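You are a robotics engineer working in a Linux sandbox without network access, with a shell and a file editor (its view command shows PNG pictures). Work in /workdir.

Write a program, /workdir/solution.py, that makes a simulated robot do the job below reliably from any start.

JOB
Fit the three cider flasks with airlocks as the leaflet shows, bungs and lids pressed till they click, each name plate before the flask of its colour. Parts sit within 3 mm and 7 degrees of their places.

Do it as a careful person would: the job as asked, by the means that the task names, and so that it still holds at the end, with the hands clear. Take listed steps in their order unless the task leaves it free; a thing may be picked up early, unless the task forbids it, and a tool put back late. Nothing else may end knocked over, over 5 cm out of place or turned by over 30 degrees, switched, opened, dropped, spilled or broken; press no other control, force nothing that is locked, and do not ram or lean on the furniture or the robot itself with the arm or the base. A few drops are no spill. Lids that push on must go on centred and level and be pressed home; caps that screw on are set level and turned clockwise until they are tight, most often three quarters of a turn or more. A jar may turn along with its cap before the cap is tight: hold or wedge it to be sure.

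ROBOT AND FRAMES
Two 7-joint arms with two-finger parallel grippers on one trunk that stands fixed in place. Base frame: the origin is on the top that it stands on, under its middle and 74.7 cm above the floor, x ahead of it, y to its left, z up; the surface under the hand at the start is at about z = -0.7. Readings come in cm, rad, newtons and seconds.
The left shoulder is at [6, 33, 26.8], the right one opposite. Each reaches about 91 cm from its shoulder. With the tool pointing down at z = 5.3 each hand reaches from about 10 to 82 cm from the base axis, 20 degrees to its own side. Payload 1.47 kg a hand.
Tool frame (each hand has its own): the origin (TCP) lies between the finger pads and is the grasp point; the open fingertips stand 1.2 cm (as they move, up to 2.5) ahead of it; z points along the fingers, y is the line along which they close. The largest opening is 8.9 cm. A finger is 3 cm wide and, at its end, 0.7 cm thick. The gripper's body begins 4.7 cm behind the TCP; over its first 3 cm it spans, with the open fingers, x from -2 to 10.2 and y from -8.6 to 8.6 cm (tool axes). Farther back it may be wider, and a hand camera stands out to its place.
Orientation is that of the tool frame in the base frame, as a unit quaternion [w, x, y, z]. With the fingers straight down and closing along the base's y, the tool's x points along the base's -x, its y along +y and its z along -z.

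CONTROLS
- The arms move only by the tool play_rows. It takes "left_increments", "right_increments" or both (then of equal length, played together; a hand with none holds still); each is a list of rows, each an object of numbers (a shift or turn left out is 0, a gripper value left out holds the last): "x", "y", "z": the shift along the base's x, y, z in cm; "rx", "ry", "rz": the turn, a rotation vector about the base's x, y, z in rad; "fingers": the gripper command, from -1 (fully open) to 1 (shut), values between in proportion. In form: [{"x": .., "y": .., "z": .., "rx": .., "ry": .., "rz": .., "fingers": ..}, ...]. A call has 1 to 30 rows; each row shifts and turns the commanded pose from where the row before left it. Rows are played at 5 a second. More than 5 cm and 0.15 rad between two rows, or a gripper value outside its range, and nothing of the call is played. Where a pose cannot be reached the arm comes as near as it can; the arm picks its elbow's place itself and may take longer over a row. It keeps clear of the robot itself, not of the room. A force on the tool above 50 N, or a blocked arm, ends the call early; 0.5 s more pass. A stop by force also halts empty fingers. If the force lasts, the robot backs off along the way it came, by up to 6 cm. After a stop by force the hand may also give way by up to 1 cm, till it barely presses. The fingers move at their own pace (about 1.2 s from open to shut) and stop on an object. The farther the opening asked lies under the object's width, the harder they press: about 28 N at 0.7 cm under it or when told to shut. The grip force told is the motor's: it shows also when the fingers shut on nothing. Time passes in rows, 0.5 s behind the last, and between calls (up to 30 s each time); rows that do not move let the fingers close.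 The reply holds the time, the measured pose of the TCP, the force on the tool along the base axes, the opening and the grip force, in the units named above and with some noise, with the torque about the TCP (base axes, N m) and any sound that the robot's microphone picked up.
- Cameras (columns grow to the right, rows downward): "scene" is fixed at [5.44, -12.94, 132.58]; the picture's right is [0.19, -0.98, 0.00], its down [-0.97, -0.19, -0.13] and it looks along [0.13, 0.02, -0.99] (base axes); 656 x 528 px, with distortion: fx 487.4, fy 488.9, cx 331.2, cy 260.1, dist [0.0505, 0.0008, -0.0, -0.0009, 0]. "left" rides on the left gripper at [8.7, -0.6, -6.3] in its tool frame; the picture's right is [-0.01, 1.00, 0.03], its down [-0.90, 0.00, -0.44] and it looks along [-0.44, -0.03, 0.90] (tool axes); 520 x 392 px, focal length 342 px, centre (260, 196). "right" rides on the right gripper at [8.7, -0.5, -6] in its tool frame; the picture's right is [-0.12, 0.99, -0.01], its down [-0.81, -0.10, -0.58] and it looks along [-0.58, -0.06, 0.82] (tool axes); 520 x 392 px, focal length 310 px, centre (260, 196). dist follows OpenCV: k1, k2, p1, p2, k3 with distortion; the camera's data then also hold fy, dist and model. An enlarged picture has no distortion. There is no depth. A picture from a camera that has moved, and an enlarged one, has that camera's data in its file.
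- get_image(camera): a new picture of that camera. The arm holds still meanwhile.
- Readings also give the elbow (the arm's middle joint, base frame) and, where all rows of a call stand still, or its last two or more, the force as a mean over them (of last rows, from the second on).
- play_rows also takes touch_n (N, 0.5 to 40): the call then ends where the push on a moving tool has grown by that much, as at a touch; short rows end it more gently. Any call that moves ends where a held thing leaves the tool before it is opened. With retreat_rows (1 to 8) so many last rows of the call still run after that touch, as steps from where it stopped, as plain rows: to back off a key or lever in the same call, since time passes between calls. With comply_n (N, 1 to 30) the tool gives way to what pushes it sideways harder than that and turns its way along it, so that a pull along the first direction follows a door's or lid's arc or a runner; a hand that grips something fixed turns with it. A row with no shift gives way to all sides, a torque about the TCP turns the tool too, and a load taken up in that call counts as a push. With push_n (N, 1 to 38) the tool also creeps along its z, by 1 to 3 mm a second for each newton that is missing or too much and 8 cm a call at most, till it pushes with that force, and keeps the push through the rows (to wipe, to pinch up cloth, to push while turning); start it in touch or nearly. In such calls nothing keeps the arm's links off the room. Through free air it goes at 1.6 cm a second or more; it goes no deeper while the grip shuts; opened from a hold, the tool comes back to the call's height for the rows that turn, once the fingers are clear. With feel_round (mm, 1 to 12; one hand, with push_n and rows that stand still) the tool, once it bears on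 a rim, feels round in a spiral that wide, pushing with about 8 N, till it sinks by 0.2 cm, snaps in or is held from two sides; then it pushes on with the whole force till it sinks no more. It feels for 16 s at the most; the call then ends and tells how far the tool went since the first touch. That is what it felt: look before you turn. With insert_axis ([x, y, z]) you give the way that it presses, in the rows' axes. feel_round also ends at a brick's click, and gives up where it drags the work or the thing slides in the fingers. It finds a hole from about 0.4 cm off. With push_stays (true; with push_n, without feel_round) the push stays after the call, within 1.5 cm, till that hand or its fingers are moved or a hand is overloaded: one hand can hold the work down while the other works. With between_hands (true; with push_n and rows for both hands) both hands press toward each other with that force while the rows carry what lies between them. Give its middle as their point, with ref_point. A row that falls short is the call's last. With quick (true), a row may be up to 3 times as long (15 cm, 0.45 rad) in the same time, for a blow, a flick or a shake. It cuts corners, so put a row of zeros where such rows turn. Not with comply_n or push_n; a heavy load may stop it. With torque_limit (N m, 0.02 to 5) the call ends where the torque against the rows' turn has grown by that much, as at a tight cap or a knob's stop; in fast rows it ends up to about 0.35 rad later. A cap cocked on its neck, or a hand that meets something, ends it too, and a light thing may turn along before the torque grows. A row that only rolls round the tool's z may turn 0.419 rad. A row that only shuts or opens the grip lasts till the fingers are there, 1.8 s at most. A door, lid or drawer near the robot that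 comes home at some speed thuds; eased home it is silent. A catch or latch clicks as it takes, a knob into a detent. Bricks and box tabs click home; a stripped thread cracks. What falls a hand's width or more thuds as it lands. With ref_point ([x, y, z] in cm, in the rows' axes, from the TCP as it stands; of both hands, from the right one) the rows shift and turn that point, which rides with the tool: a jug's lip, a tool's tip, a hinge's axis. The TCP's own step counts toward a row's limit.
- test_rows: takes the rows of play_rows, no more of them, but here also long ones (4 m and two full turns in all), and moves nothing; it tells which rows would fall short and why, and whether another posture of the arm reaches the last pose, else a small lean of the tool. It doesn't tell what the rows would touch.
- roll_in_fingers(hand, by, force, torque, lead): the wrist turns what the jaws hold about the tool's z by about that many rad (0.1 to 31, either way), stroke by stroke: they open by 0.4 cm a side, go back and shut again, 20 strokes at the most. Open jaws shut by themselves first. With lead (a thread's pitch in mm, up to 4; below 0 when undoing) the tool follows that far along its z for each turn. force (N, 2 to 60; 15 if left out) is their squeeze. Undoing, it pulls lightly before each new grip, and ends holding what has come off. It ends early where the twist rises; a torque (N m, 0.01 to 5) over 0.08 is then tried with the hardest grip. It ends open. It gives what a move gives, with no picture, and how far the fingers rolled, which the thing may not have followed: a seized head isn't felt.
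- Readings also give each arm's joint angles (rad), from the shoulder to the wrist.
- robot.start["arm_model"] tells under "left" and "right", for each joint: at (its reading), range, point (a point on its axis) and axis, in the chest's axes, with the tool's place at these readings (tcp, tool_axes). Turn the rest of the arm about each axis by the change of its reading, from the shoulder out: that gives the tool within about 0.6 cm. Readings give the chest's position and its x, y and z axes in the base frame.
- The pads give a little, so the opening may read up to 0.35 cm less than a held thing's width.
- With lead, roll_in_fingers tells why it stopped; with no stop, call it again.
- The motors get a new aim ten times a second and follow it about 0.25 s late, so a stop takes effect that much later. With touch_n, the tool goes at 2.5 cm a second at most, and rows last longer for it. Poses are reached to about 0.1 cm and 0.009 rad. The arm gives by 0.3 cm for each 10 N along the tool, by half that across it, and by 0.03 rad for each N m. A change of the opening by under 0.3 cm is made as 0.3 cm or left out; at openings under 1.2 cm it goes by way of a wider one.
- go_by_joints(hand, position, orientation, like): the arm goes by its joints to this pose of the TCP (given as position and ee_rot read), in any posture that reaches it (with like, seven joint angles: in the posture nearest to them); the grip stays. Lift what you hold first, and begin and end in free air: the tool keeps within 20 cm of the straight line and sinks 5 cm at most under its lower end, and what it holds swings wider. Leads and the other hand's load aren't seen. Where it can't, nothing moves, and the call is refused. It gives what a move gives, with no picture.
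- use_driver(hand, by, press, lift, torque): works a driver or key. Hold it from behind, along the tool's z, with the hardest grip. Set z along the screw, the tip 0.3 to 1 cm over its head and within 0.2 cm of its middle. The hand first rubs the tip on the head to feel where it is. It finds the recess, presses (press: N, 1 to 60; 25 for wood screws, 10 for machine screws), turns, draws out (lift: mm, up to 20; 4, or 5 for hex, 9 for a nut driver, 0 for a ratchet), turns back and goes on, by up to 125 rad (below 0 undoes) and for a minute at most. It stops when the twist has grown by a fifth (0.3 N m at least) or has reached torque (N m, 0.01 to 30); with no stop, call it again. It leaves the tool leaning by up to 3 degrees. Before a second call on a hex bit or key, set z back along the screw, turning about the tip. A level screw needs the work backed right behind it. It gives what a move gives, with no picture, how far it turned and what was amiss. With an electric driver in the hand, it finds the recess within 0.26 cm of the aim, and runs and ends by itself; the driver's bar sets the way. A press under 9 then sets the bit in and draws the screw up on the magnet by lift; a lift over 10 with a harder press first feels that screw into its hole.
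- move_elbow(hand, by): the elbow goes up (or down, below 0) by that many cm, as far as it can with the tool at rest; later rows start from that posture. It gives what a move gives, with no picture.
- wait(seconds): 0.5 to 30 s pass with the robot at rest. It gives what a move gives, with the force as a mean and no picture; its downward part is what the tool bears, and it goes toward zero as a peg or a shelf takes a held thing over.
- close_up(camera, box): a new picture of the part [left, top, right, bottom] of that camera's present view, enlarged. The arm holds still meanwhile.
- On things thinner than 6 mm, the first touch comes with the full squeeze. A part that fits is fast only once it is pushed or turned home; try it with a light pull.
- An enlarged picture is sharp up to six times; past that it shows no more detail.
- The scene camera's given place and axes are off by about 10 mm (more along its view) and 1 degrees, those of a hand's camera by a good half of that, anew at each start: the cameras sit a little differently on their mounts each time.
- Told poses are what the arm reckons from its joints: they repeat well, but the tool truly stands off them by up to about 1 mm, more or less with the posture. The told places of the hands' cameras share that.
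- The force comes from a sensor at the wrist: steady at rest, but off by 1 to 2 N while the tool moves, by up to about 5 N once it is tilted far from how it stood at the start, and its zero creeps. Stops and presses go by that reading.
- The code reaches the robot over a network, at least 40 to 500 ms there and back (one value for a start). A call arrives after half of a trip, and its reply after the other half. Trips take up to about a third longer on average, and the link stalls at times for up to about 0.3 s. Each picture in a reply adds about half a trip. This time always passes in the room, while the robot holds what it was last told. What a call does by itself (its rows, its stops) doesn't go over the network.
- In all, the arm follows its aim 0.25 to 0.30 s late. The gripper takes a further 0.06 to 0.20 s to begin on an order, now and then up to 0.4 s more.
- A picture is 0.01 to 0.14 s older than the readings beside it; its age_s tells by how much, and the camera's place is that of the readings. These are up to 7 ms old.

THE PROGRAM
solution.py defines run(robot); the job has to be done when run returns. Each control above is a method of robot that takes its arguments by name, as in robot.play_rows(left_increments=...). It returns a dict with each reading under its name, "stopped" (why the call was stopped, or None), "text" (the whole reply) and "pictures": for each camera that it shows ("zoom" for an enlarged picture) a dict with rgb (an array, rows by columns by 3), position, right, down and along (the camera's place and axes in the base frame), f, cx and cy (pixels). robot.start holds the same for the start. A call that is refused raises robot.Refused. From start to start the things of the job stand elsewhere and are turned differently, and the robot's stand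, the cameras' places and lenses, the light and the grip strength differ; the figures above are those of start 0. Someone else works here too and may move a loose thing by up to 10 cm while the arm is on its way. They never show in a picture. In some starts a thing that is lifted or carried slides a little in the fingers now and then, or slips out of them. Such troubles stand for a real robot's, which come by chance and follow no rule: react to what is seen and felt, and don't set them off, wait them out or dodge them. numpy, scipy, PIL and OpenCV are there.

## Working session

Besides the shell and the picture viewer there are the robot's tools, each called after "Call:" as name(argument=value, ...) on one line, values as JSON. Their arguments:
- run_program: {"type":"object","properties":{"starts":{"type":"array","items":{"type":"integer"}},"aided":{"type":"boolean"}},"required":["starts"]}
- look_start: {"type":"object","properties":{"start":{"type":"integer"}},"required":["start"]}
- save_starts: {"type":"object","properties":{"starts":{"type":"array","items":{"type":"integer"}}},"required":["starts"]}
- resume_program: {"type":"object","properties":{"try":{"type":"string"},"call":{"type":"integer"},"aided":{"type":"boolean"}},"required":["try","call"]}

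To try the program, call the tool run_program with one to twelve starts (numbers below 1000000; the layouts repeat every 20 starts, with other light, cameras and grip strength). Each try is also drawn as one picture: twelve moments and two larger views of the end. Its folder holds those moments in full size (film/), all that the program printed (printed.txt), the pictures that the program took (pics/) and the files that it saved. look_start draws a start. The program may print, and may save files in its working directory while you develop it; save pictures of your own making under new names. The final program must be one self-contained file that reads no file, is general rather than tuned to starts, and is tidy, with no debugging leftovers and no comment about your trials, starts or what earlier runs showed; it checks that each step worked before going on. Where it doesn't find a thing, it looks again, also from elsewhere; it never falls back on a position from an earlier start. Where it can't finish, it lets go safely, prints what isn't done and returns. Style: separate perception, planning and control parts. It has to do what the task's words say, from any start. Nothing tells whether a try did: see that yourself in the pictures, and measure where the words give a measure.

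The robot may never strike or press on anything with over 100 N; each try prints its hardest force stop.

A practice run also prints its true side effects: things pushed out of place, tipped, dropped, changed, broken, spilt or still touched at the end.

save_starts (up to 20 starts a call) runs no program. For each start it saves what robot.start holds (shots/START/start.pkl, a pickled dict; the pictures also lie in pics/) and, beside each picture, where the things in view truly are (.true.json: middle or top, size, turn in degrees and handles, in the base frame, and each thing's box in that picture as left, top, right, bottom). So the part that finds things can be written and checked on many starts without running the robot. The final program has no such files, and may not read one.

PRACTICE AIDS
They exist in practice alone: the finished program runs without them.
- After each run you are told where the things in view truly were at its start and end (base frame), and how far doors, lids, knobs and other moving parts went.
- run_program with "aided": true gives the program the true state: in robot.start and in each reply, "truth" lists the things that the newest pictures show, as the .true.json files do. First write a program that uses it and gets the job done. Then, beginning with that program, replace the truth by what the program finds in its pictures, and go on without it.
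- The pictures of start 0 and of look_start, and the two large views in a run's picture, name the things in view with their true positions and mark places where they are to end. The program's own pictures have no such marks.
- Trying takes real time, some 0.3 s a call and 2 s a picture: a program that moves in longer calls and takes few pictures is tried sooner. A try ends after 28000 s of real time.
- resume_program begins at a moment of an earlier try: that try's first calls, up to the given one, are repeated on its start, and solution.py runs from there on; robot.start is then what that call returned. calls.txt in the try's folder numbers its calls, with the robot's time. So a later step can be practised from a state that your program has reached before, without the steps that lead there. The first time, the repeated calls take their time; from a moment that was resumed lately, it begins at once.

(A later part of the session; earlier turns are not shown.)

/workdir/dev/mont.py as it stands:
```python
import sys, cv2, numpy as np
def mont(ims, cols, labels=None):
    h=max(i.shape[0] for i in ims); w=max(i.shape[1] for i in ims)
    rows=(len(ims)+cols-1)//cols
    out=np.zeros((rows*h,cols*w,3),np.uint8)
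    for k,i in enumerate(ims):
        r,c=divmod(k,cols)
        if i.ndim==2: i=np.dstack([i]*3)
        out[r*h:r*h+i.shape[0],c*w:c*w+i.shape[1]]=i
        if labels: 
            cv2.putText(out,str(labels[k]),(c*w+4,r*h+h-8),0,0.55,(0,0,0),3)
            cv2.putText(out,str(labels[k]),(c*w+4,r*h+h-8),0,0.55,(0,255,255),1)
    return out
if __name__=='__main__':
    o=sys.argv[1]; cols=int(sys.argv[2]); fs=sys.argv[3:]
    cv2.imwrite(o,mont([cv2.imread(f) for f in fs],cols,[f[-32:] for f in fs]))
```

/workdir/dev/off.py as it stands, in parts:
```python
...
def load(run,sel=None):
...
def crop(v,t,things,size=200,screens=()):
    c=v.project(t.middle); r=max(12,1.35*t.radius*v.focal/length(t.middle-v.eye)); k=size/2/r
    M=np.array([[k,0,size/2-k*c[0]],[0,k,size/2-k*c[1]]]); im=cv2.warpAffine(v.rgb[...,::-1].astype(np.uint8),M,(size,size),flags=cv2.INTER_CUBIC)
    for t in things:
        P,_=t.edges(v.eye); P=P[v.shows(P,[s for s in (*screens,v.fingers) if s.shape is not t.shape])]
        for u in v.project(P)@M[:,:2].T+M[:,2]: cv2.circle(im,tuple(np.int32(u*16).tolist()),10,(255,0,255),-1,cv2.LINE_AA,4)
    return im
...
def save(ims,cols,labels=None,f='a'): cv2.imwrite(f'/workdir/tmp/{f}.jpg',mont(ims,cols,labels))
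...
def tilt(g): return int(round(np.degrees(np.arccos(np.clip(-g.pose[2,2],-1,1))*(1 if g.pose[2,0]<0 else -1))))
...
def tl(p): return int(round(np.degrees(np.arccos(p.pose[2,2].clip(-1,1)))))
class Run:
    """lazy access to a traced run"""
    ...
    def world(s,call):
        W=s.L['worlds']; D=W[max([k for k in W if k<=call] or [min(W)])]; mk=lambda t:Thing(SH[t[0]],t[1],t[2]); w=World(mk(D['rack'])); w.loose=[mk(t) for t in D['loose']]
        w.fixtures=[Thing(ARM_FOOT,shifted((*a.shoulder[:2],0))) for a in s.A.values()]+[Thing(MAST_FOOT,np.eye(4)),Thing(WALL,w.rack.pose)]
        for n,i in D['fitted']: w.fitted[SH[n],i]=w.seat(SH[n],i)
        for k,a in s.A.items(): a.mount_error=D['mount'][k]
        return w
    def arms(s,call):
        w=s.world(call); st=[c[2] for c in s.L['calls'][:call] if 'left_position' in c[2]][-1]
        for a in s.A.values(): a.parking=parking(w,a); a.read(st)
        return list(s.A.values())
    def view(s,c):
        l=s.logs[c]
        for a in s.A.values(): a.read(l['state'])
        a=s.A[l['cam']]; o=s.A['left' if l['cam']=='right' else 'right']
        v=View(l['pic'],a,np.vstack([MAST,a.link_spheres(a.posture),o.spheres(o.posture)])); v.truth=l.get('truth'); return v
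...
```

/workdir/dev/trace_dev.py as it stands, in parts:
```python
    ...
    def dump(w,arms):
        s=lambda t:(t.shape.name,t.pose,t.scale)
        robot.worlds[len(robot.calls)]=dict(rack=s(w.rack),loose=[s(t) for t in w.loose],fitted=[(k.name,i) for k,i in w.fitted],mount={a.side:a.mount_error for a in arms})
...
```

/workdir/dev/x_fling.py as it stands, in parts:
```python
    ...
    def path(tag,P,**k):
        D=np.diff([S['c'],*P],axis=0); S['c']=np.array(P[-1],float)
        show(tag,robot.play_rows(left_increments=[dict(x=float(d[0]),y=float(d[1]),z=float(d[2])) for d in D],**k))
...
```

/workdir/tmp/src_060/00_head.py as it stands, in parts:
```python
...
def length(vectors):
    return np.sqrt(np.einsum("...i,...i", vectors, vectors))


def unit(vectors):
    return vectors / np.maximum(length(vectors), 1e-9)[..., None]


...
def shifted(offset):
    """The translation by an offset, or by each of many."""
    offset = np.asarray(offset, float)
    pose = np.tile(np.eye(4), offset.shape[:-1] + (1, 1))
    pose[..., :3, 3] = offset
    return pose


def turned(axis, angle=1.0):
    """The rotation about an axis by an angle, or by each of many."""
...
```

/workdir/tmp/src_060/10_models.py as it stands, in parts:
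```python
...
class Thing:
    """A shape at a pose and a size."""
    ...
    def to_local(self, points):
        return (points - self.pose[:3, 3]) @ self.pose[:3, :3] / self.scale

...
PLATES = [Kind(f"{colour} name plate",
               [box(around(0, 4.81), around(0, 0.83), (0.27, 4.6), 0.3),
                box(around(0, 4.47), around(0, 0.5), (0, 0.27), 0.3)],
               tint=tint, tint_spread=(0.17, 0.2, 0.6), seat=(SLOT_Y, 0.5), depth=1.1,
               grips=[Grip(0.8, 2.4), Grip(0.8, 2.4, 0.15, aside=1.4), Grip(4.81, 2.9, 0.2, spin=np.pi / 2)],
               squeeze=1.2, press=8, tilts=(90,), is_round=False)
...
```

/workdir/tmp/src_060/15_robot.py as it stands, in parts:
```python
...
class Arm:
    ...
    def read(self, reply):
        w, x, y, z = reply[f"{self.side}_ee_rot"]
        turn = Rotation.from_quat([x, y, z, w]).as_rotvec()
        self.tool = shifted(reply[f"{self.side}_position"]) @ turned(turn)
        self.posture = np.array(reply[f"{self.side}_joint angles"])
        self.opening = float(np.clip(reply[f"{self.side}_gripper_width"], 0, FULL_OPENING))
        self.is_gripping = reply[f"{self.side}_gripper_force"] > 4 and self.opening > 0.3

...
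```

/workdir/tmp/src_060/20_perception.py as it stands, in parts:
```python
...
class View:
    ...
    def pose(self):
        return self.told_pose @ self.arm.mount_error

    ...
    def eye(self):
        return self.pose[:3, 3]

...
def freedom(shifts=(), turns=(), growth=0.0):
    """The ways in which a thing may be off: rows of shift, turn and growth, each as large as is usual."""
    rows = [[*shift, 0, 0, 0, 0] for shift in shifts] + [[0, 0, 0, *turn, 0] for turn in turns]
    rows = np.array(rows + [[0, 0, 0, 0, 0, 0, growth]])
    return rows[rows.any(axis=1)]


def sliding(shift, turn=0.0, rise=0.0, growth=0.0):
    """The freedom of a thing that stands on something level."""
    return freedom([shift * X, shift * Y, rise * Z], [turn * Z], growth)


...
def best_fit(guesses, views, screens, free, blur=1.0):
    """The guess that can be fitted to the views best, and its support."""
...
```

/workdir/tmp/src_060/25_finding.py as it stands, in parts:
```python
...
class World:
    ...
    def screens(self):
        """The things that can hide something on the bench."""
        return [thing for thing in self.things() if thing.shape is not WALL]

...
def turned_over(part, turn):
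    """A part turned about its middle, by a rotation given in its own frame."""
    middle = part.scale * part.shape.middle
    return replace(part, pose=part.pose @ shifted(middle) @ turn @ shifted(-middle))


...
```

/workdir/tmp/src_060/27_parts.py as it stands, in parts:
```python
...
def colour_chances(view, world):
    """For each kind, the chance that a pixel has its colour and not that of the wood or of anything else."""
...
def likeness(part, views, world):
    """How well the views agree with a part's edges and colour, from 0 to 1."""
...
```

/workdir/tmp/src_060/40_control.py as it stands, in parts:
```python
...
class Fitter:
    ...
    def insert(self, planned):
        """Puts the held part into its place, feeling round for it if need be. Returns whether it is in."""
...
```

```bash
cd /workdir/dev; sed -n 60,215p ../src/20_perception.py; cat > /tmp/b.py <<'E'
import sys; sys.path.insert(0,'/workdir/dev')
from off import *
np.set_printoptions(precision=2,suppress=True,linewidth=200)
R=Run('061_start249'); w=R.world(133); R.arms(133); ims=[]; cs=(113,115,133,135,148,165,169,174)
for c in cs:
    v=R.view(c); t=[t for t in v.truth if 'green' in t['name']][0]
    ims.append(crop(v,Thing(PLATES[2],shifted(np.array(t['centre'])-(0,0,2.3))),[],300))
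save(ims,4,cs)
E
python /tmp/b.py
```

```text
    def project(self, points):
        pose = self.pose
        local = (points - pose[:3, 3]) @ pose[:3, :3]
        return self.centre + self.focal * local[..., :2] / np.maximum(local[..., 2:], 0.5)

    def paint(self, image, corners, value):
        if ((corners - self.eye) @ self.pose[:3, 2]).max() > 2:
            cv2.fillConvexPoly(image, cv2.convexHull(np.int32(self.project(corners) * 8)), value, shift=3)

    def silhouette(self, things, grown=0):
        mask = np.zeros(self.rgb.shape[:2], np.uint8)
        for thing in things:
            for solid in thing.shape.solids:
                self.paint(mask, thing.to_world(solid.corners), 1)
        return cv2.dilate(mask, np.ones((2 * grown + 1,) * 2, np.uint8)) > 0

    def uncovered(self, things):
        """The pixels that show neither the robot nor any of the things."""
        return np.isinf(self.robot_distance) & ~self.silhouette([self.fingers], 6) & ~self.silhouette(things, 2)

    def shows(self, points, screens=()):
        """Whether each point is in the picture, and behind neither an arm nor one of the screens."""
        eye, pixels = self.eye, self.project(points)
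        shown = np.all((pixels > 3) & (pixels < np.subtract(self.size, 4)), axis=1)
        columns, rows = pixels[shown].round().astype(int).T
        shown[shown] = self.robot_distance[rows, columns] > length(points[shown] - eye)
        rays = unit(points - eye)
        for screen in screens:
            near = shown & (length(np.cross(rays, screen.middle - eye)) < screen.radius + 0.2)
            if near.any():
                shown[near] = ~screen.hides(eye, points[near], 0.1)
        return shown

    @property
    def tints(self):
        return tints_of(cv2.GaussianBlur(self.rgb, (0, 0), 0.8))

    def seen_from_above(self, image, frame, cells, pitch):
        """An image of this view laid out on a grid in the xy plane of a frame; rows run along y."""
        lens = np.array([[self.focal, 0, self.centre[0]], [0, self.focal, self.centre[1]], [0, 0, 1]])
        to_pixels = lens @ (inverse(self.pose) @ frame)[:3, [0, 1, 3]] * (pitch, pitch, 1)
        return cv2.warpPerspective(np.float32(image), to_pixels, cells, flags=cv2.INTER_LINEAR | cv2.WARP_INVERSE_MAP)


def freedom(shifts=(), turns=(), growth=0.0):
    """The ways in which a thing may be off: rows of shift, turn and growth, each as large as is usual."""
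    rows = [[*shift, 0, 0, 0, 0] for shift in shifts] + [[0, 0, 0, *turn, 0] for turn in turns]
    rows = np.array(rows + [[0, 0, 0, 0, 0, 0, growth]])
    return rows[rows.any(axis=1)]


def sliding(shift, turn=0.0, rise=0.0, growth=0.0):
    """The freedom of a thing that stands on something level."""
    return freedom([shift * X, shift * Y, rise * Z], [turn * Z], growth)


def varied(thing, change):
    middle = thing.middle
    pose = shifted(middle + change[:3]) @ turned(change[3:6]) @ shifted(-middle) @ thing.pose
    return replace(thing, pose=pose, scale=thing.scale * np.exp(change[6]))


class Trace:
    """The edges of a thing that a view shows, and the picture's edges across each of them."""

    def __init__(self, thing, view, screens, reach):
        points, tangents = thing.edges(view.eye, 4 / view.zoom(thing))
        screens = [screen for screen in (*screens, view.fingers) if screen.shape is not thing.shape
                   or length(screen.middle - thing.middle) > 0.5 * thing.radius]
        shown = view.shows(points, screens)
        self.share_shown = shown.sum() / max(len(shown), 1)
        points, tangents = points[shown], tangents[shown]
        pixels = view.project(points)
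        along = unit(view.project(points + 0.01 * tangents) - pixels)
        across = along[:, ::-1] * (1, -1)
        moved = view.project(points[:, None] + 0.01 * np.eye(3)) - pixels[:, None]
        rates = np.einsum("nij,nj->ni", moved, across) / 0.01
        growth = np.einsum("ni,ni->n", points - thing.pose[:3, 3], rates)
        self.thing_rates = np.column_stack([rates, np.cross(points - thing.middle, rates), growth])
        axes = view.pose[:3, :3]
        self.camera_rates = -np.hstack([rates @ axes, np.cross(points - view.eye, rates) @ axes])
        self.strengths = self.offsets = np.zeros((0, 2 * reach + 1), np.float32)
        if len(points):
            self.find_edges(view.rgb, view.chances.get(thing.shape), pixels, along, across, reach)

    def find_edges(self, rgb, chances, pixels, along, across, reach):
        """Edges count less where the thing's colour is on neither side of them."""
        steps = np.arange(-reach - 2, reach + 3)
        lines = pixels[:, None] + steps[:, None] * across[:, None]
        before, on, after = (sampled(rgb, lines + side * along[:, None]) for side in (-1, 0, 1))
        colours = (before + on + after) / 3
        slopes = length(colours[:, 2:] - colours[:, :-2])
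        left, middle, right = slopes[:, :-2], slopes[:, 1:-1], slopes[:, 2:]
        peaks = (middle > left) & (middle >= right)
        contrast = np.maximum(middle - length(after - before)[:, 2:-2], 0) / (length(colours[:, 2:-2]) + 40)
        self.strengths = peaks * contrast / (contrast + EDGE_CONTRAST)
        if chances is not None:
            self.strengths *= ramp(cv2.dilate(sampled(chances, lines), np.ones((1, 7), np.uint8)), -0.2, 0.5)[:, 2:-2]
        self.offsets = steps[2:-2] + peaks * (right - left) / np.maximum(2 * (2 * middle - left - right), 1e-6)

    def matches(self, width, change=np.zeros(7)):
        """For each sample, the offset and merit of the best edge within about width px of where a change puts it."""
        expected = (self.thing_rates @ change)[:, None]
        merits = self.strengths * np.exp(-0.5 * ((self.offsets - expected) / width) ** 2)
        best = np.arange(len(merits)), merits.argmax(axis=1)
        return self.offsets[best], merits[best]


def best_change(thing, views, screens, free, finest):
    """The change of a thing that puts most of its edges on edges of the pictures."""
    zoom = max(view.zoom(thing) for view in views)
    sway = zoom * (length(free[:, :3]) + 0.6 * thing.radius * length(free[:, 3:])).max()
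    reach = int(np.clip(3 * sway, 5, 90))
    traces = [Trace(thing, view, screens, reach) for view in views]
    strengths = np.vstack([trace.strengths for trace in traces])
    if len(strengths) < 8:
        return np.zeros(7)
    rates = np.float32(np.vstack([trace.thing_rates for trace in traces]) @ free.T)
    stride = 1 + len(rates) // 300
    strengths, rates = np.pad(strengths[::stride], ((0, 0), (1, 1))), rates[::stride]
    chance, count = np.random.default_rng(0), 20 * len(free) ** 2
    guesses, spread = np.zeros((1, len(free))), 1.3
    for _ in range(5):
        fresh = np.resize(guesses, (count, len(free))) + spread * chance.normal(size=(count, len(free)))
        guesses, spread = np.vstack([guesses, fresh]), spread * 0.5
        width = max(finest, 0.4 * sway * spread)
        evidence = cv2.dilate(strengths, np.ones((1, 2 * int(0.7 * width) + 1), np.uint8))
        evidence = cv2.GaussianBlur(evidence, (2 * int(2 * width) + 1, 1), 0.7 * width)
        evidence[:, [0, -1]] = 0
        columns = np.clip(np.float32(guesses) @ rates.T + reach + 1.5, 0, 2 * reach + 2).astype(np.int32)
        scores = evidence[np.arange(len(rates)), columns].mean(axis=1) * (1 - 0.01 * length(guesses) ** 2)
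        guesses = guesses[np.argsort(-scores)[:count // 16]]
    return guesses[0] @ free


def settle(thing, views, screens, free, widths=(2.5, 1.5, 1.2)):
    """Draws a thing that is nearly right onto the edges of the pictures, by least squares."""
    for width in widths:
        traces = [Trace(thing, view, screens, int(3 * width)) for view in views]
        offsets, merits = np.hstack([trace.matches(width) for trace in traces])
        rates = np.vstack([trace.thing_rates for trace in traces]) @ free.T
        weighted = rates.T * merits / EDGE_NOISE ** 2
        thing = varied(thing, np.linalg.solve(weighted @ rates + np.eye(len(free)), weighted @ offsets) @ free)
    return thing


def model_blur(thing, views):
    """How many pixels the edges may be off because the model is not exact."""
    return max([1.0] + [view.zoom(thing) * MODEL_ERROR for view in views])


def fit(thing, views, screens, free, blur=1.0):
    """Searches for a thing within its freedom; with more blur, the views may disagree more."""
    blur *= model_blur(thing, views)
    rough = varied(thing, best_change(thing, views, screens, free, blur))
    return settle(rough, views, screens, free, np.multiply((2.5, 1.5, 1.2), blur))
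```

View /workdir/tmp/a.jpg

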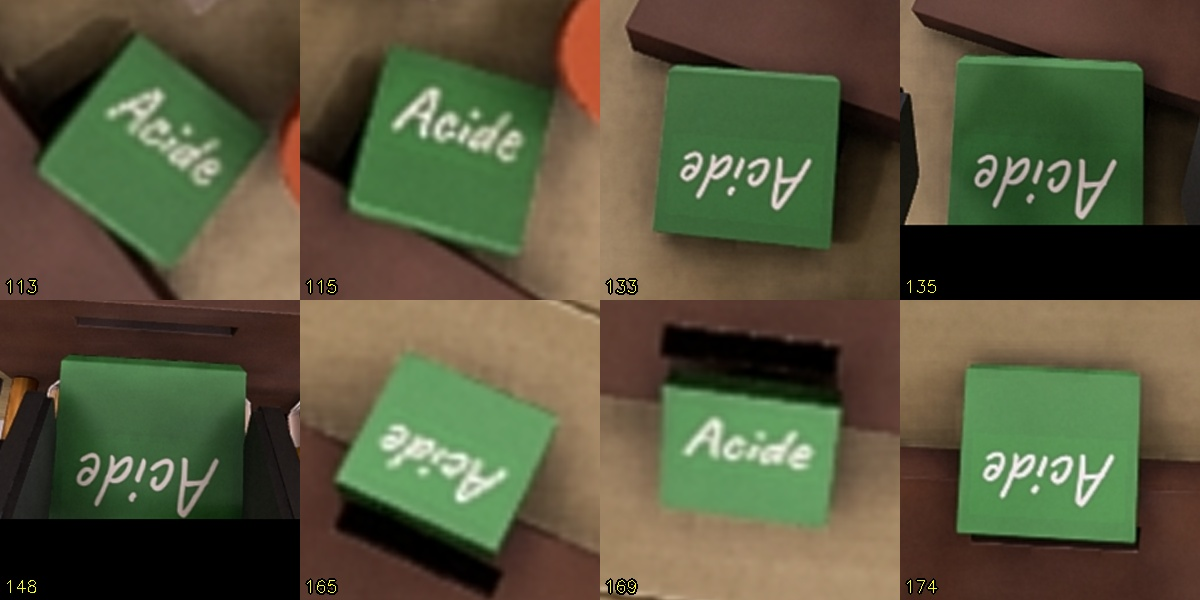

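```bash
cd /workdir/dev; sed -n 215,245p ../src/20_perception.py; cat > tilt_data.py <<'E'
"""collects follow_up / find_held views of fallen plates"""
from off import *
out=[]
for d in sorted(glob.glob('/workdir/runs/0[456]*')):
    try: R=Run(d.split('/')[-1])
    except Exception: continue
    if not R.L.get('worlds'): continue
    lying=False
    for l in R.txt.splitlines():
        m=re.match(r' *(\d+) +\d+ ==== \w+ (.*? plate)@\[(.*?)\]/(\d+) w(\S+)',l)
        if '====' in l: cur=m
        m2=re.match(r' *(\d+) +\d+ follow_up (.*? plate)@.*err\[(.*?)\]/(\d+)',l)
        if m2 and cur and int(m2[4])>10 and length(np.array(m2[3].split(),float))<3: out.append((d.split('/')[-1],int(m2[1]),m2[2],int(m2[4]),int(cur[4])))
pickle.dump(out,open('/tmp/tilt.pkl','wb')); print(len(out)); print([(o[0][-3:],o[1],o[3],o[4]) for o in out])
E
python tilt_data.py
```

```text
    return settle(rough, views, screens, free, np.multiply((2.5, 1.5, 1.2), blur))


def support(thing, views, screens, blur=1.0):
    """How well the pictures show the thing's edges where it is thought to be, from 0 to 1."""
    width = 1.2 * blur * model_blur(thing, views)
    merits = np.concatenate([Trace(thing, view, screens, int(3 * width)).matches(width)[1] for view in views])
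    return merits.sum() / (len(merits) + 10)


def best_fit(guesses, views, screens, free, blur=1.0):
    """The guess that can be fitted to the views best, and its support."""
    def rated(things):
        return max(((thing, support(thing, views, screens, blur)) for thing in things), key=lambda pair: pair[1])

    best, _ = rated([fit(guess, views, screens, free, blur) for guess in guesses])
    return rated([best, fit(best, views, screens, 0.5 * free, blur)])


def share_shown(thing, views, screens):
    """How many whole sights of a thing the views add up to."""
    return sum(Trace(thing, view, screens, 1).share_shown for view in views)


def calibrate(landmark, views, screens, rise=0.4):
    """Corrects the cameras' mounts so that all views agree on a standing landmark, and returns it.

    Its height may be off by about rise.
    """
    arms = list({view.arm: None for view in views})
    usual, free = np.array([0.5, 0.5, 0.5, 0.01, 0.01, 0.01]), sliding(1.2, 0.05, rise, 0.04)
0
[]
```

```bash
cd /workdir/dev; cat tr.sh; grep -n "green" ../runs/061_start249/trace.txt | sed -n 1,6p | cut -c1-200
```

```text
#!/bin/bash
# dev/tr.sh RUN [from-call] [to-call]: compact trace
grep -v "has_stayed True\|joints off\|take_stock views.*doubt \[\] *$\|set_fingers.* 0.[012] *$\|insert True\|# heard.*snap" $(ls /workdir/runs/$1*/{printed,trace}.txt 2>/dev/null | tail -1) | awk -v a=${2:-0} -v b=${3:-99999} '{ if ($1 ~ /^[0-9]+$/) c=$1; if (c>=a && c<=b) print }' | sed 's/ q\[.*//; s/ losses.*//; s/  */ /g; s/\[(.*array.*//; s/ clicks / c/; s/share /s/; s/like /l/; s/next_transfer ====//; s/ name plate//g; s/\[ /[/g; s/ \]/]/g; s/ side.*\]//; s/; the commanded.*//' | cut -c1-170
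12:  23   41 match_plates [red name plate yellow name plate green name plate] 
51:  96  216 next_transfer ======== right green name plate@[ 56.27 -45.2    3.09]/0 w5.2 tilt 0->0 seat True 
53: 101  226 follow_up green name plate@[ 56.19 -45.09   3.09]/0 err[-0.11  0.01 -0.01]/0 share 0.67 like 0.49 losses 0 
58:Setback: the green name plate has left the fingers.
70: 129  282 next_transfer ======== right green name plate@[ 47.39 -42.12   0.46]/90 w5.2 tilt 53->38 seat True 
72: 133  291 follow_up green name plate@[ 47.63 -42.54   0.46]/90 err[-0.07  0.06 -0.84]/108 share 0.84 like 0.43 losses 2 
```

```bash
cd /workdir/dev; sed -i 's/+\\d+ ==== \\w+/+\\d+ next_transfer =+ \\w+/' tilt_data.py; python tilt_data.py | head -1; cat > tilt_test.py <<'E'
from off import *
import time
np.set_printoptions(precision=2,suppress=True,linewidth=200)
def free_fit(part,views,world):
    tips=[turned(X,a) for a in (0,.45,-.45)]+[turned(Z,a) for a in (.45,-.45)]
    free=freedom(.6*np.eye(3),.2*np.eye(3))
    p,s=best_fit([turned_over(part,t) for t in tips],views,world.screens(),free)
    return p,s
cur=None
for run,c,name,tt,pt in pickle.load(open('/tmp/tilt.pkl','rb')):
    if run!=cur: R=Run(run); cur=run
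    w=R.world(c); R.arms(c); v=R.view(c); colour_chances(v,w)
    p=[t for t in w.loose if t.shape.name==name][0]; T=[t for t in v.truth if t['name']==name][0]
    a,sa=best_fit([p],[v],w.screens(),sliding(.4,.25/p.radius)); t0=time.time()
    b,sb=free_fit(a,[v],w)
    nz=lambda p:np.degrees(np.arccos(abs(p.pose[2,1])))
    print(run[-3:],c,'true',tt,'facing %.2f'%abs(unit(a.to_local(v.eye))[1]),'| flat',tl(a),a.middle-T['centre'],'%.2f l%.2f'%(sa,likeness(a,[v],w)),'| free',tl(b),'n%.0f'%nz(b),b.middle-T['centre'],'%.2f x%.2f'%(sb,sb/sa),'%.1fs'%(time.time()-t0))
E
python tilt_test.py
```

```text
24
129 109 true 90 facing 0.92 | flat 90 [ 0.01 -0.05  0.04] 0.52 l0.33 | free 86 n4 [ 0.05 -0.05 -0.07] 0.58 x1.11 0.1s
129 134 true 90 facing 0.86 | flat 90 [0.01 0.09 0.04] 0.62 l0.54 | free 91 n1 [-0.    0.01 -0.17] 0.68 x1.09 0.1s
201 113 true 90 facing 0.91 | flat 90 [ 0.05 -0.03  0.02] 0.58 l0.56 | free 91 n2 [ 0.01 -0.04 -0.14] 0.61 x1.03 0.1s
219 61 true 90 facing 0.97 | flat 90 [-0.05 -0.04  0.04] 0.64 l0.63 | free 88 n2 [-0.04 -0.04  0.02] 0.66 x1.02 0.1s
219 80 true 90 facing 0.86 | flat 90 [-0.01 -0.01  0.04] 0.61 l0.60 | free 81 n9 [ 0.02 -0.19  0.05] 0.65 x1.06 0.1s
220 72 true 90 facing 0.84 | flat 90 [-0.01  0.01  0.03] 0.73 l0.72 | free 89 n1 [-0.    0.02  0.03] 0.73 x1.00 0.1s
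220 101 true 90 facing 0.77 | flat 90 [0.01 0.06 0.03] 0.74 l0.73 | free 90 n0 [ 0.04  0.08 -0.01] 0.75 x1.01 0.1s
220 130 true 90 facing 0.40 | flat 90 [0.05 0.06 0.03] 0.77 l0.75 | free 91 n1 [0.1  0.08 0.01] 0.78 x1.02 0.1s
220 157 true 90 facing 0.58 | flat 90 [0.03 0.05 0.03] 0.77 l0.76 | free 91 n1 [ 0.09  0.08 -0.03] 0.78 x1.02 0.1s
221 116 true 90 facing 0.80 | flat 90 [0.12 0.08 0.01] 0.60 l0.39 | free 90 n1 [ 0.13 -0.02 -0.15] 0.63 x1.05 0.1s
237 65 true 90 facing 0.01 | flat 0 [-0.03  0.43  0.49] 0.57 l0.51 | free 1 n90 [-0.03  0.44  0.14] 0.59 x1.04 0.1s
237 84 true 90 facing 0.01 | flat 0 [ 0.19 -0.16  0.49] 0.54 l0.49 | free 8 n89 [ 0.15 -0.07 -0.51] 0.69 x1.28 0.1s
237 85 true 90 facing 0.01 | flat 90 [ 0.07  0.09 -0.11] 0.61 l0.56 | free 88 n90 [ 0.01  0.22 -0.14] 0.63 x1.03 0.1s
237 123 true 90 facing 0.02 | flat 90 [-0.37 -0.21 -0.01] 0.55 l0.50 | free 86 n90 [-0.7  -0.34 -0.38] 0.59 x1.07 0.1s
249 133 true 108 facing 0.91 | flat 90 [-0.07  0.06 -0.84] 0.45 l0.43 | free 107 n19 [ 0.03 -0.08 -0.07] 0.62 x1.37 0.1s
249 174 true 59 facing 0.82 | flat 90 [ 0.71  0.13 -1.04] 0.35 l0.34 | free 85 n6 [0.02 0.1  0.27] 0.53 x1.50 0.1s
249 179 true 59 facing 0.61 | flat 25 [-0.14  0.12  0.99] 0.33 l0.30 | free 51 n40 [ 0.1  -0.04 -0.23] 0.64 x1.98 0.1s
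249 184 true 59 facing 0.39 | flat 0 [0.4  0.32 0.99] 0.32 l0.29 | free 45 n46 [-0.   -0.06  0.18] 0.60 x1.90 0.1s
249 201 true 59 facing 0.94 | flat 90 [ 0.59  0.07 -1.04] 0.34 l0.32 | free 86 n18 [ 0.89  0.09 -2.12] 0.41 x1.23 0.1s
249 206 true 59 facing 0.54 | flat 0 [-0.04 -0.07  0.99] 0.24 l0.23 | free 38 n52 [ 0.14  0.04 -0.02] 0.58 x2.36 0.1s
249 211 true 59 facing 0.05 | flat 24 [-0.59 -0.35  0.99] 0.24 l0.22 | free 49 n41 [-0.13 -0.33  0.42] 0.48 x2.01 0.1s
249 228 true 59 facing 0.93 | flat 90 [ 0.62  0.03 -1.04] 0.34 l0.33 | free 79 n22 [ 0.88  0.   -1.75] 0.38 x1.13 0.1s
249 235 true 59 facing 0.04 | flat 0 [1.09 0.83 0.99] 0.29 l0.27 | free 14 n76 [0.59 0.5  1.4 ] 0.46 x1.59 0.1s
249 256 true 66 facing 0.88 | flat 57 [-0.1  -0.1   0.31] 0.51 l0.48 | free 58 n32 [ 0.03 -0.04 -0.18] 0.62 x1.22 0.1s
```

```bash
cd /workdir/dev; python - <<'E'
s=open('tilt_test.py').read()
s=s.replace("""    p,s=best_fit([turned_over(part,t) for t in tips],views,world.screens(),free)
    return p,s""","""    for tip in (.6,.4,.25,.12):
        tips=turned(tip*np.array([0*X,X,-X,Z,-Z]))
        part,s=best_fit([turned_over(part,t) for t in tips],views,world.screens(),freedom(1.5*tip*np.eye(3),tip/3*np.eye(3)))
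    return part,s""")
open('tilt_test.py','w').write(s)
E
grep -n -A8 "^def turned" ../src/00_head.py; python tilt_test.py
```

```text
52:def turned(axis, angle=1.0):
53-    """The rotation about an axis by an angle, or by each of many."""
54-    vector = np.asarray(axis, float) * np.asarray(angle, float)[..., None]
55-    pose = np.tile(np.eye(4), vector.shape[:-1] + (1, 1))
56-    if vector.size:
57-        matrices = Rotation.from_rotvec(vector.reshape(-1, 3)).as_matrix()
58-        pose[..., :3, :3] = matrices.reshape(vector.shape + (3,))
59-    return pose
60-
129 109 true 90 facing 0.92 | flat 90 [ 0.01 -0.05  0.04] 0.52 l0.33 | free 86 n4 [ 0.05 -0.05 -0.07] 0.58 x1.11 0.3s
129 134 true 90 facing 0.86 | flat 90 [0.01 0.09 0.04] 0.62 l0.54 | free 91 n1 [ 0.    0.01 -0.16] 0.68 x1.09 0.2s
201 113 true 90 facing 0.91 | flat 90 [ 0.05 -0.03  0.02] 0.58 l0.56 | free 92 n2 [ 0.01 -0.04 -0.15] 0.61 x1.04 0.2s
219 61 true 90 facing 0.97 | flat 90 [-0.05 -0.04  0.04] 0.64 l0.63 | free 88 n2 [-0.04 -0.04  0.01] 0.66 x1.02 0.2s
219 80 true 90 facing 0.86 | flat 90 [-0.01 -0.01  0.04] 0.61 l0.60 | free 81 n9 [ 0.02 -0.19  0.05] 0.65 x1.06 0.2s
220 72 true 90 facing 0.84 | flat 90 [-0.01  0.01  0.03] 0.73 l0.72 | free 89 n1 [-0.01  0.02  0.03] 0.73 x1.00 0.3s
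220 101 true 90 facing 0.77 | flat 90 [0.01 0.06 0.03] 0.74 l0.73 | free 90 n0 [ 0.04  0.08 -0.02] 0.75 x1.01 0.3s
220 130 true 90 facing 0.40 | flat 90 [0.05 0.06 0.03] 0.77 l0.75 | free 91 n1 [0.09 0.08 0.01] 0.78 x1.02 0.3s
220 157 true 90 facing 0.58 | flat 90 [0.03 0.05 0.03] 0.77 l0.76 | free 91 n1 [ 0.09  0.07 -0.02] 0.78 x1.02 0.3s
221 116 true 90 facing 0.80 | flat 90 [0.12 0.08 0.01] 0.60 l0.39 | free 90 n1 [ 0.13 -0.04 -0.2 ] 0.63 x1.06 0.3s
237 65 true 90 facing 0.01 | flat 0 [-0.03  0.43  0.49] 0.57 l0.51 | free 12 n88 [ 0.25 -0.1  -0.4 ] 0.71 x1.25 0.2s
237 84 true 90 facing 0.01 | flat 0 [ 0.19 -0.16  0.49] 0.54 l0.49 | free 7 n88 [ 0.23 -0.01 -0.54] 0.72 x1.34 0.2s
237 85 true 90 facing 0.01 | flat 90 [ 0.07  0.09 -0.11] 0.61 l0.56 | free 90 n88 [-0.24  0.69 -0.43] 0.63 x1.03 0.3s
237 123 true 90 facing 0.02 | flat 90 [-0.37 -0.21 -0.01] 0.55 l0.50 | free 86 n90 [-0.7  -0.34 -0.38] 0.59 x1.07 0.3s
249 133 true 108 facing 0.91 | flat 90 [-0.07  0.06 -0.84] 0.45 l0.43 | free 106 n17 [ 0.03 -0.09 -0.05] 0.67 x1.47 0.3s
249 174 true 59 facing 0.82 | flat 90 [ 0.71  0.13 -1.04] 0.35 l0.34 | free 96 n56 [ 0.07 -0.53 -0.24] 0.54 x1.55 0.3s
249 179 true 59 facing 0.61 | flat 25 [-0.14  0.12  0.99] 0.33 l0.30 | free 50 n40 [ 0.09 -0.04 -0.21] 0.65 x1.99 0.3s
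249 184 true 59 facing 0.39 | flat 0 [0.4  0.32 0.99] 0.32 l0.29 | free 51 n39 [ 0.14  0.03 -0.12] 0.66 x2.09 0.3s
249 201 true 59 facing 0.94 | flat 90 [ 0.59  0.07 -1.04] 0.34 l0.32 | free 85 n29 [-0.37 -0.34  0.75] 0.52 x1.54 0.3s
249 206 true 59 facing 0.54 | flat 0 [-0.04 -0.07  0.99] 0.24 l0.23 | free 48 n42 [ 0.25  0.12 -0.11] 0.69 x2.83 0.3s
249 211 true 59 facing 0.05 | flat 24 [-0.59 -0.35  0.99] 0.24 l0.22 | free 60 n30 [-0.09 -0.12 -0.12] 0.62 x2.61 0.3s
249 228 true 59 facing 0.93 | flat 90 [ 0.62  0.03 -1.04] 0.34 l0.33 | free 79 n21 [ 0.04 -0.02  0.62] 0.49 x1.45 0.3s
249 235 true 59 facing 0.04 | flat 0 [1.09 0.83 0.99] 0.29 l0.27 | free 64 n26 [ 3.65  2.53 -0.21] 0.44 x1.51 0.3s
249 256 true 66 facing 0.88 | flat 57 [-0.1  -0.1   0.31] 0.51 l0.48 | free 58 n32 [ 0.01 -0.05 -0.13] 0.63 x1.24 0.3s
```

```bash
cd /workdir/dev; cat par.sh drop_test.py; (time ./par.sh drop_test) > /tmp/drop_before.txt 2>&1; tail -40 /tmp/drop_before.txt | cut -c1-150
```

```text
#!/bin/bash
# dev/par.sh script : runs the script on layouts 0-9 and 10-19 in parallel
export OMP_NUM_THREADS=1 OPENBLAS_NUM_THREADS=1
timeout 560 python "$@" 0 1 2 3 4 5 6 7 8 9 > /workdir/tmp/p1.txt 2>&1 &
timeout 560 python "$@" 10 11 12 13 14 15 16 17 18 19 > /workdir/tmp/p2.txt 2>&1; wait; cat /workdir/tmp/p1.txt /workdir/tmp/p2.txt
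"""share of dropped parts for which there is a plan"""
from off import *
import os
def samples(n,count=10):
    w,A,V=full_world(n); arms=list(A.values()); rng=np.random.default_rng(n); s=w.rack.scale
    for a in arms: a.posture=a.parking
    for k in range(count):
        W=replace(w,loose=list(w.loose),fitted={}); step=k%5; flask=rng.integers(3); kind=PLATES[flask] if step==0 else AIRLOCK[step-1]
        for st in range(step+1):
            for f in FLASK_ORDER:
                if st==step and f==flask: break
                kk=PLATES[f] if st==0 else AIRLOCK[st-1]; W.loose.remove(W.parts(kk)[0]); W.fitted[kk,f]=W.seat(kk,f)
        src=W.parts(kind)[0]; seat=W.seat(kind,flask)
        for p in W.parts(kind): W.loose.remove(p)
        if not Planner(W,arms,src).seating_grasps(seat): continue
        def pts(p): return p.to_world(np.vstack([kind.corners,0.5*kind.corners+0.5*kind.middle,kind.middle]))
        def free(p): return min(t.distance(pts(p)).min() for t in W.things())>-0.06 and W.over_bench(p.middle)
        for _ in range(200):
            spot=src.middle+(seat.middle-src.middle)*rng.uniform(0,1)+rng.normal(size=3)*10
            att=turned(Z,rng.uniform(0,6.28))@turned(X,-np.radians(rng.choice([0,*kind.tilts,kind.tilts[0]] if kind.is_round and kind is not CUP else [90])))
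            floor=W.floor_at(spot); p=resting(kind,s,att,floor,spot)
            if free(p) and floor<W.table+2 and all(abs(W.floor_at(c)-floor)<.2 for c in pts(p)[::7]): break
        how='free'
        if rng.uniform()<.5:
            d=level_direction(rng.uniform(0,6.28))*.2
            for _ in range(120):
                q=replace(p,pose=shifted(d)@p.pose)
                if not free(q) or abs(W.floor_at(q.middle)-floor)>.2: how='touch'; break
                p=q
        W.loose.append(p); yield k,W,arms,p,seat,how
if __name__=='__main__':
  for n in map(int,sys.argv[1:]):
    for k,W,arms,p,seat,how in samples(n):
        if os.environ.get('BAD') and f'{n},{k}' not in open('/workdir/tmp/bad.txt').read().split(): continue
        t=time.time(); out=[]; near=min(W.things([p]),key=lambda t:t.distance(p.corners).min())
        for _ in range(5):
            tr=next_transfer(W,arms,seat)
            if not tr: out.append('NONE'); break
            out.append(f'{tr.pick.arm.side[0]}{tilt(tr.grasp)}')
            if tr.seat: break
            W.loose.remove(tr.part); W.loose.append(replace(tr.part,pose=tr.place.goal@inverse(tr.grasp.pose)))
        else: out.append('LOOP')
        print(n,k,p.shape.name,tl(p),how,W.rack.to_local(p.middle).round(1),near.shape.name,'%.1f'%near.distance(p.corners).min(),out,'%.0fs'%(time.time()-t),flush=True)
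python3.13: can't open file '/workdir/dev/drop_test': [Errno 2] No such file or 
python3.13: can't open file '/workdir/dev/drop_test': [Errno 2] No such file or 

real	0m0.024s
user	0m0.025s
sys	0m0.012s
```

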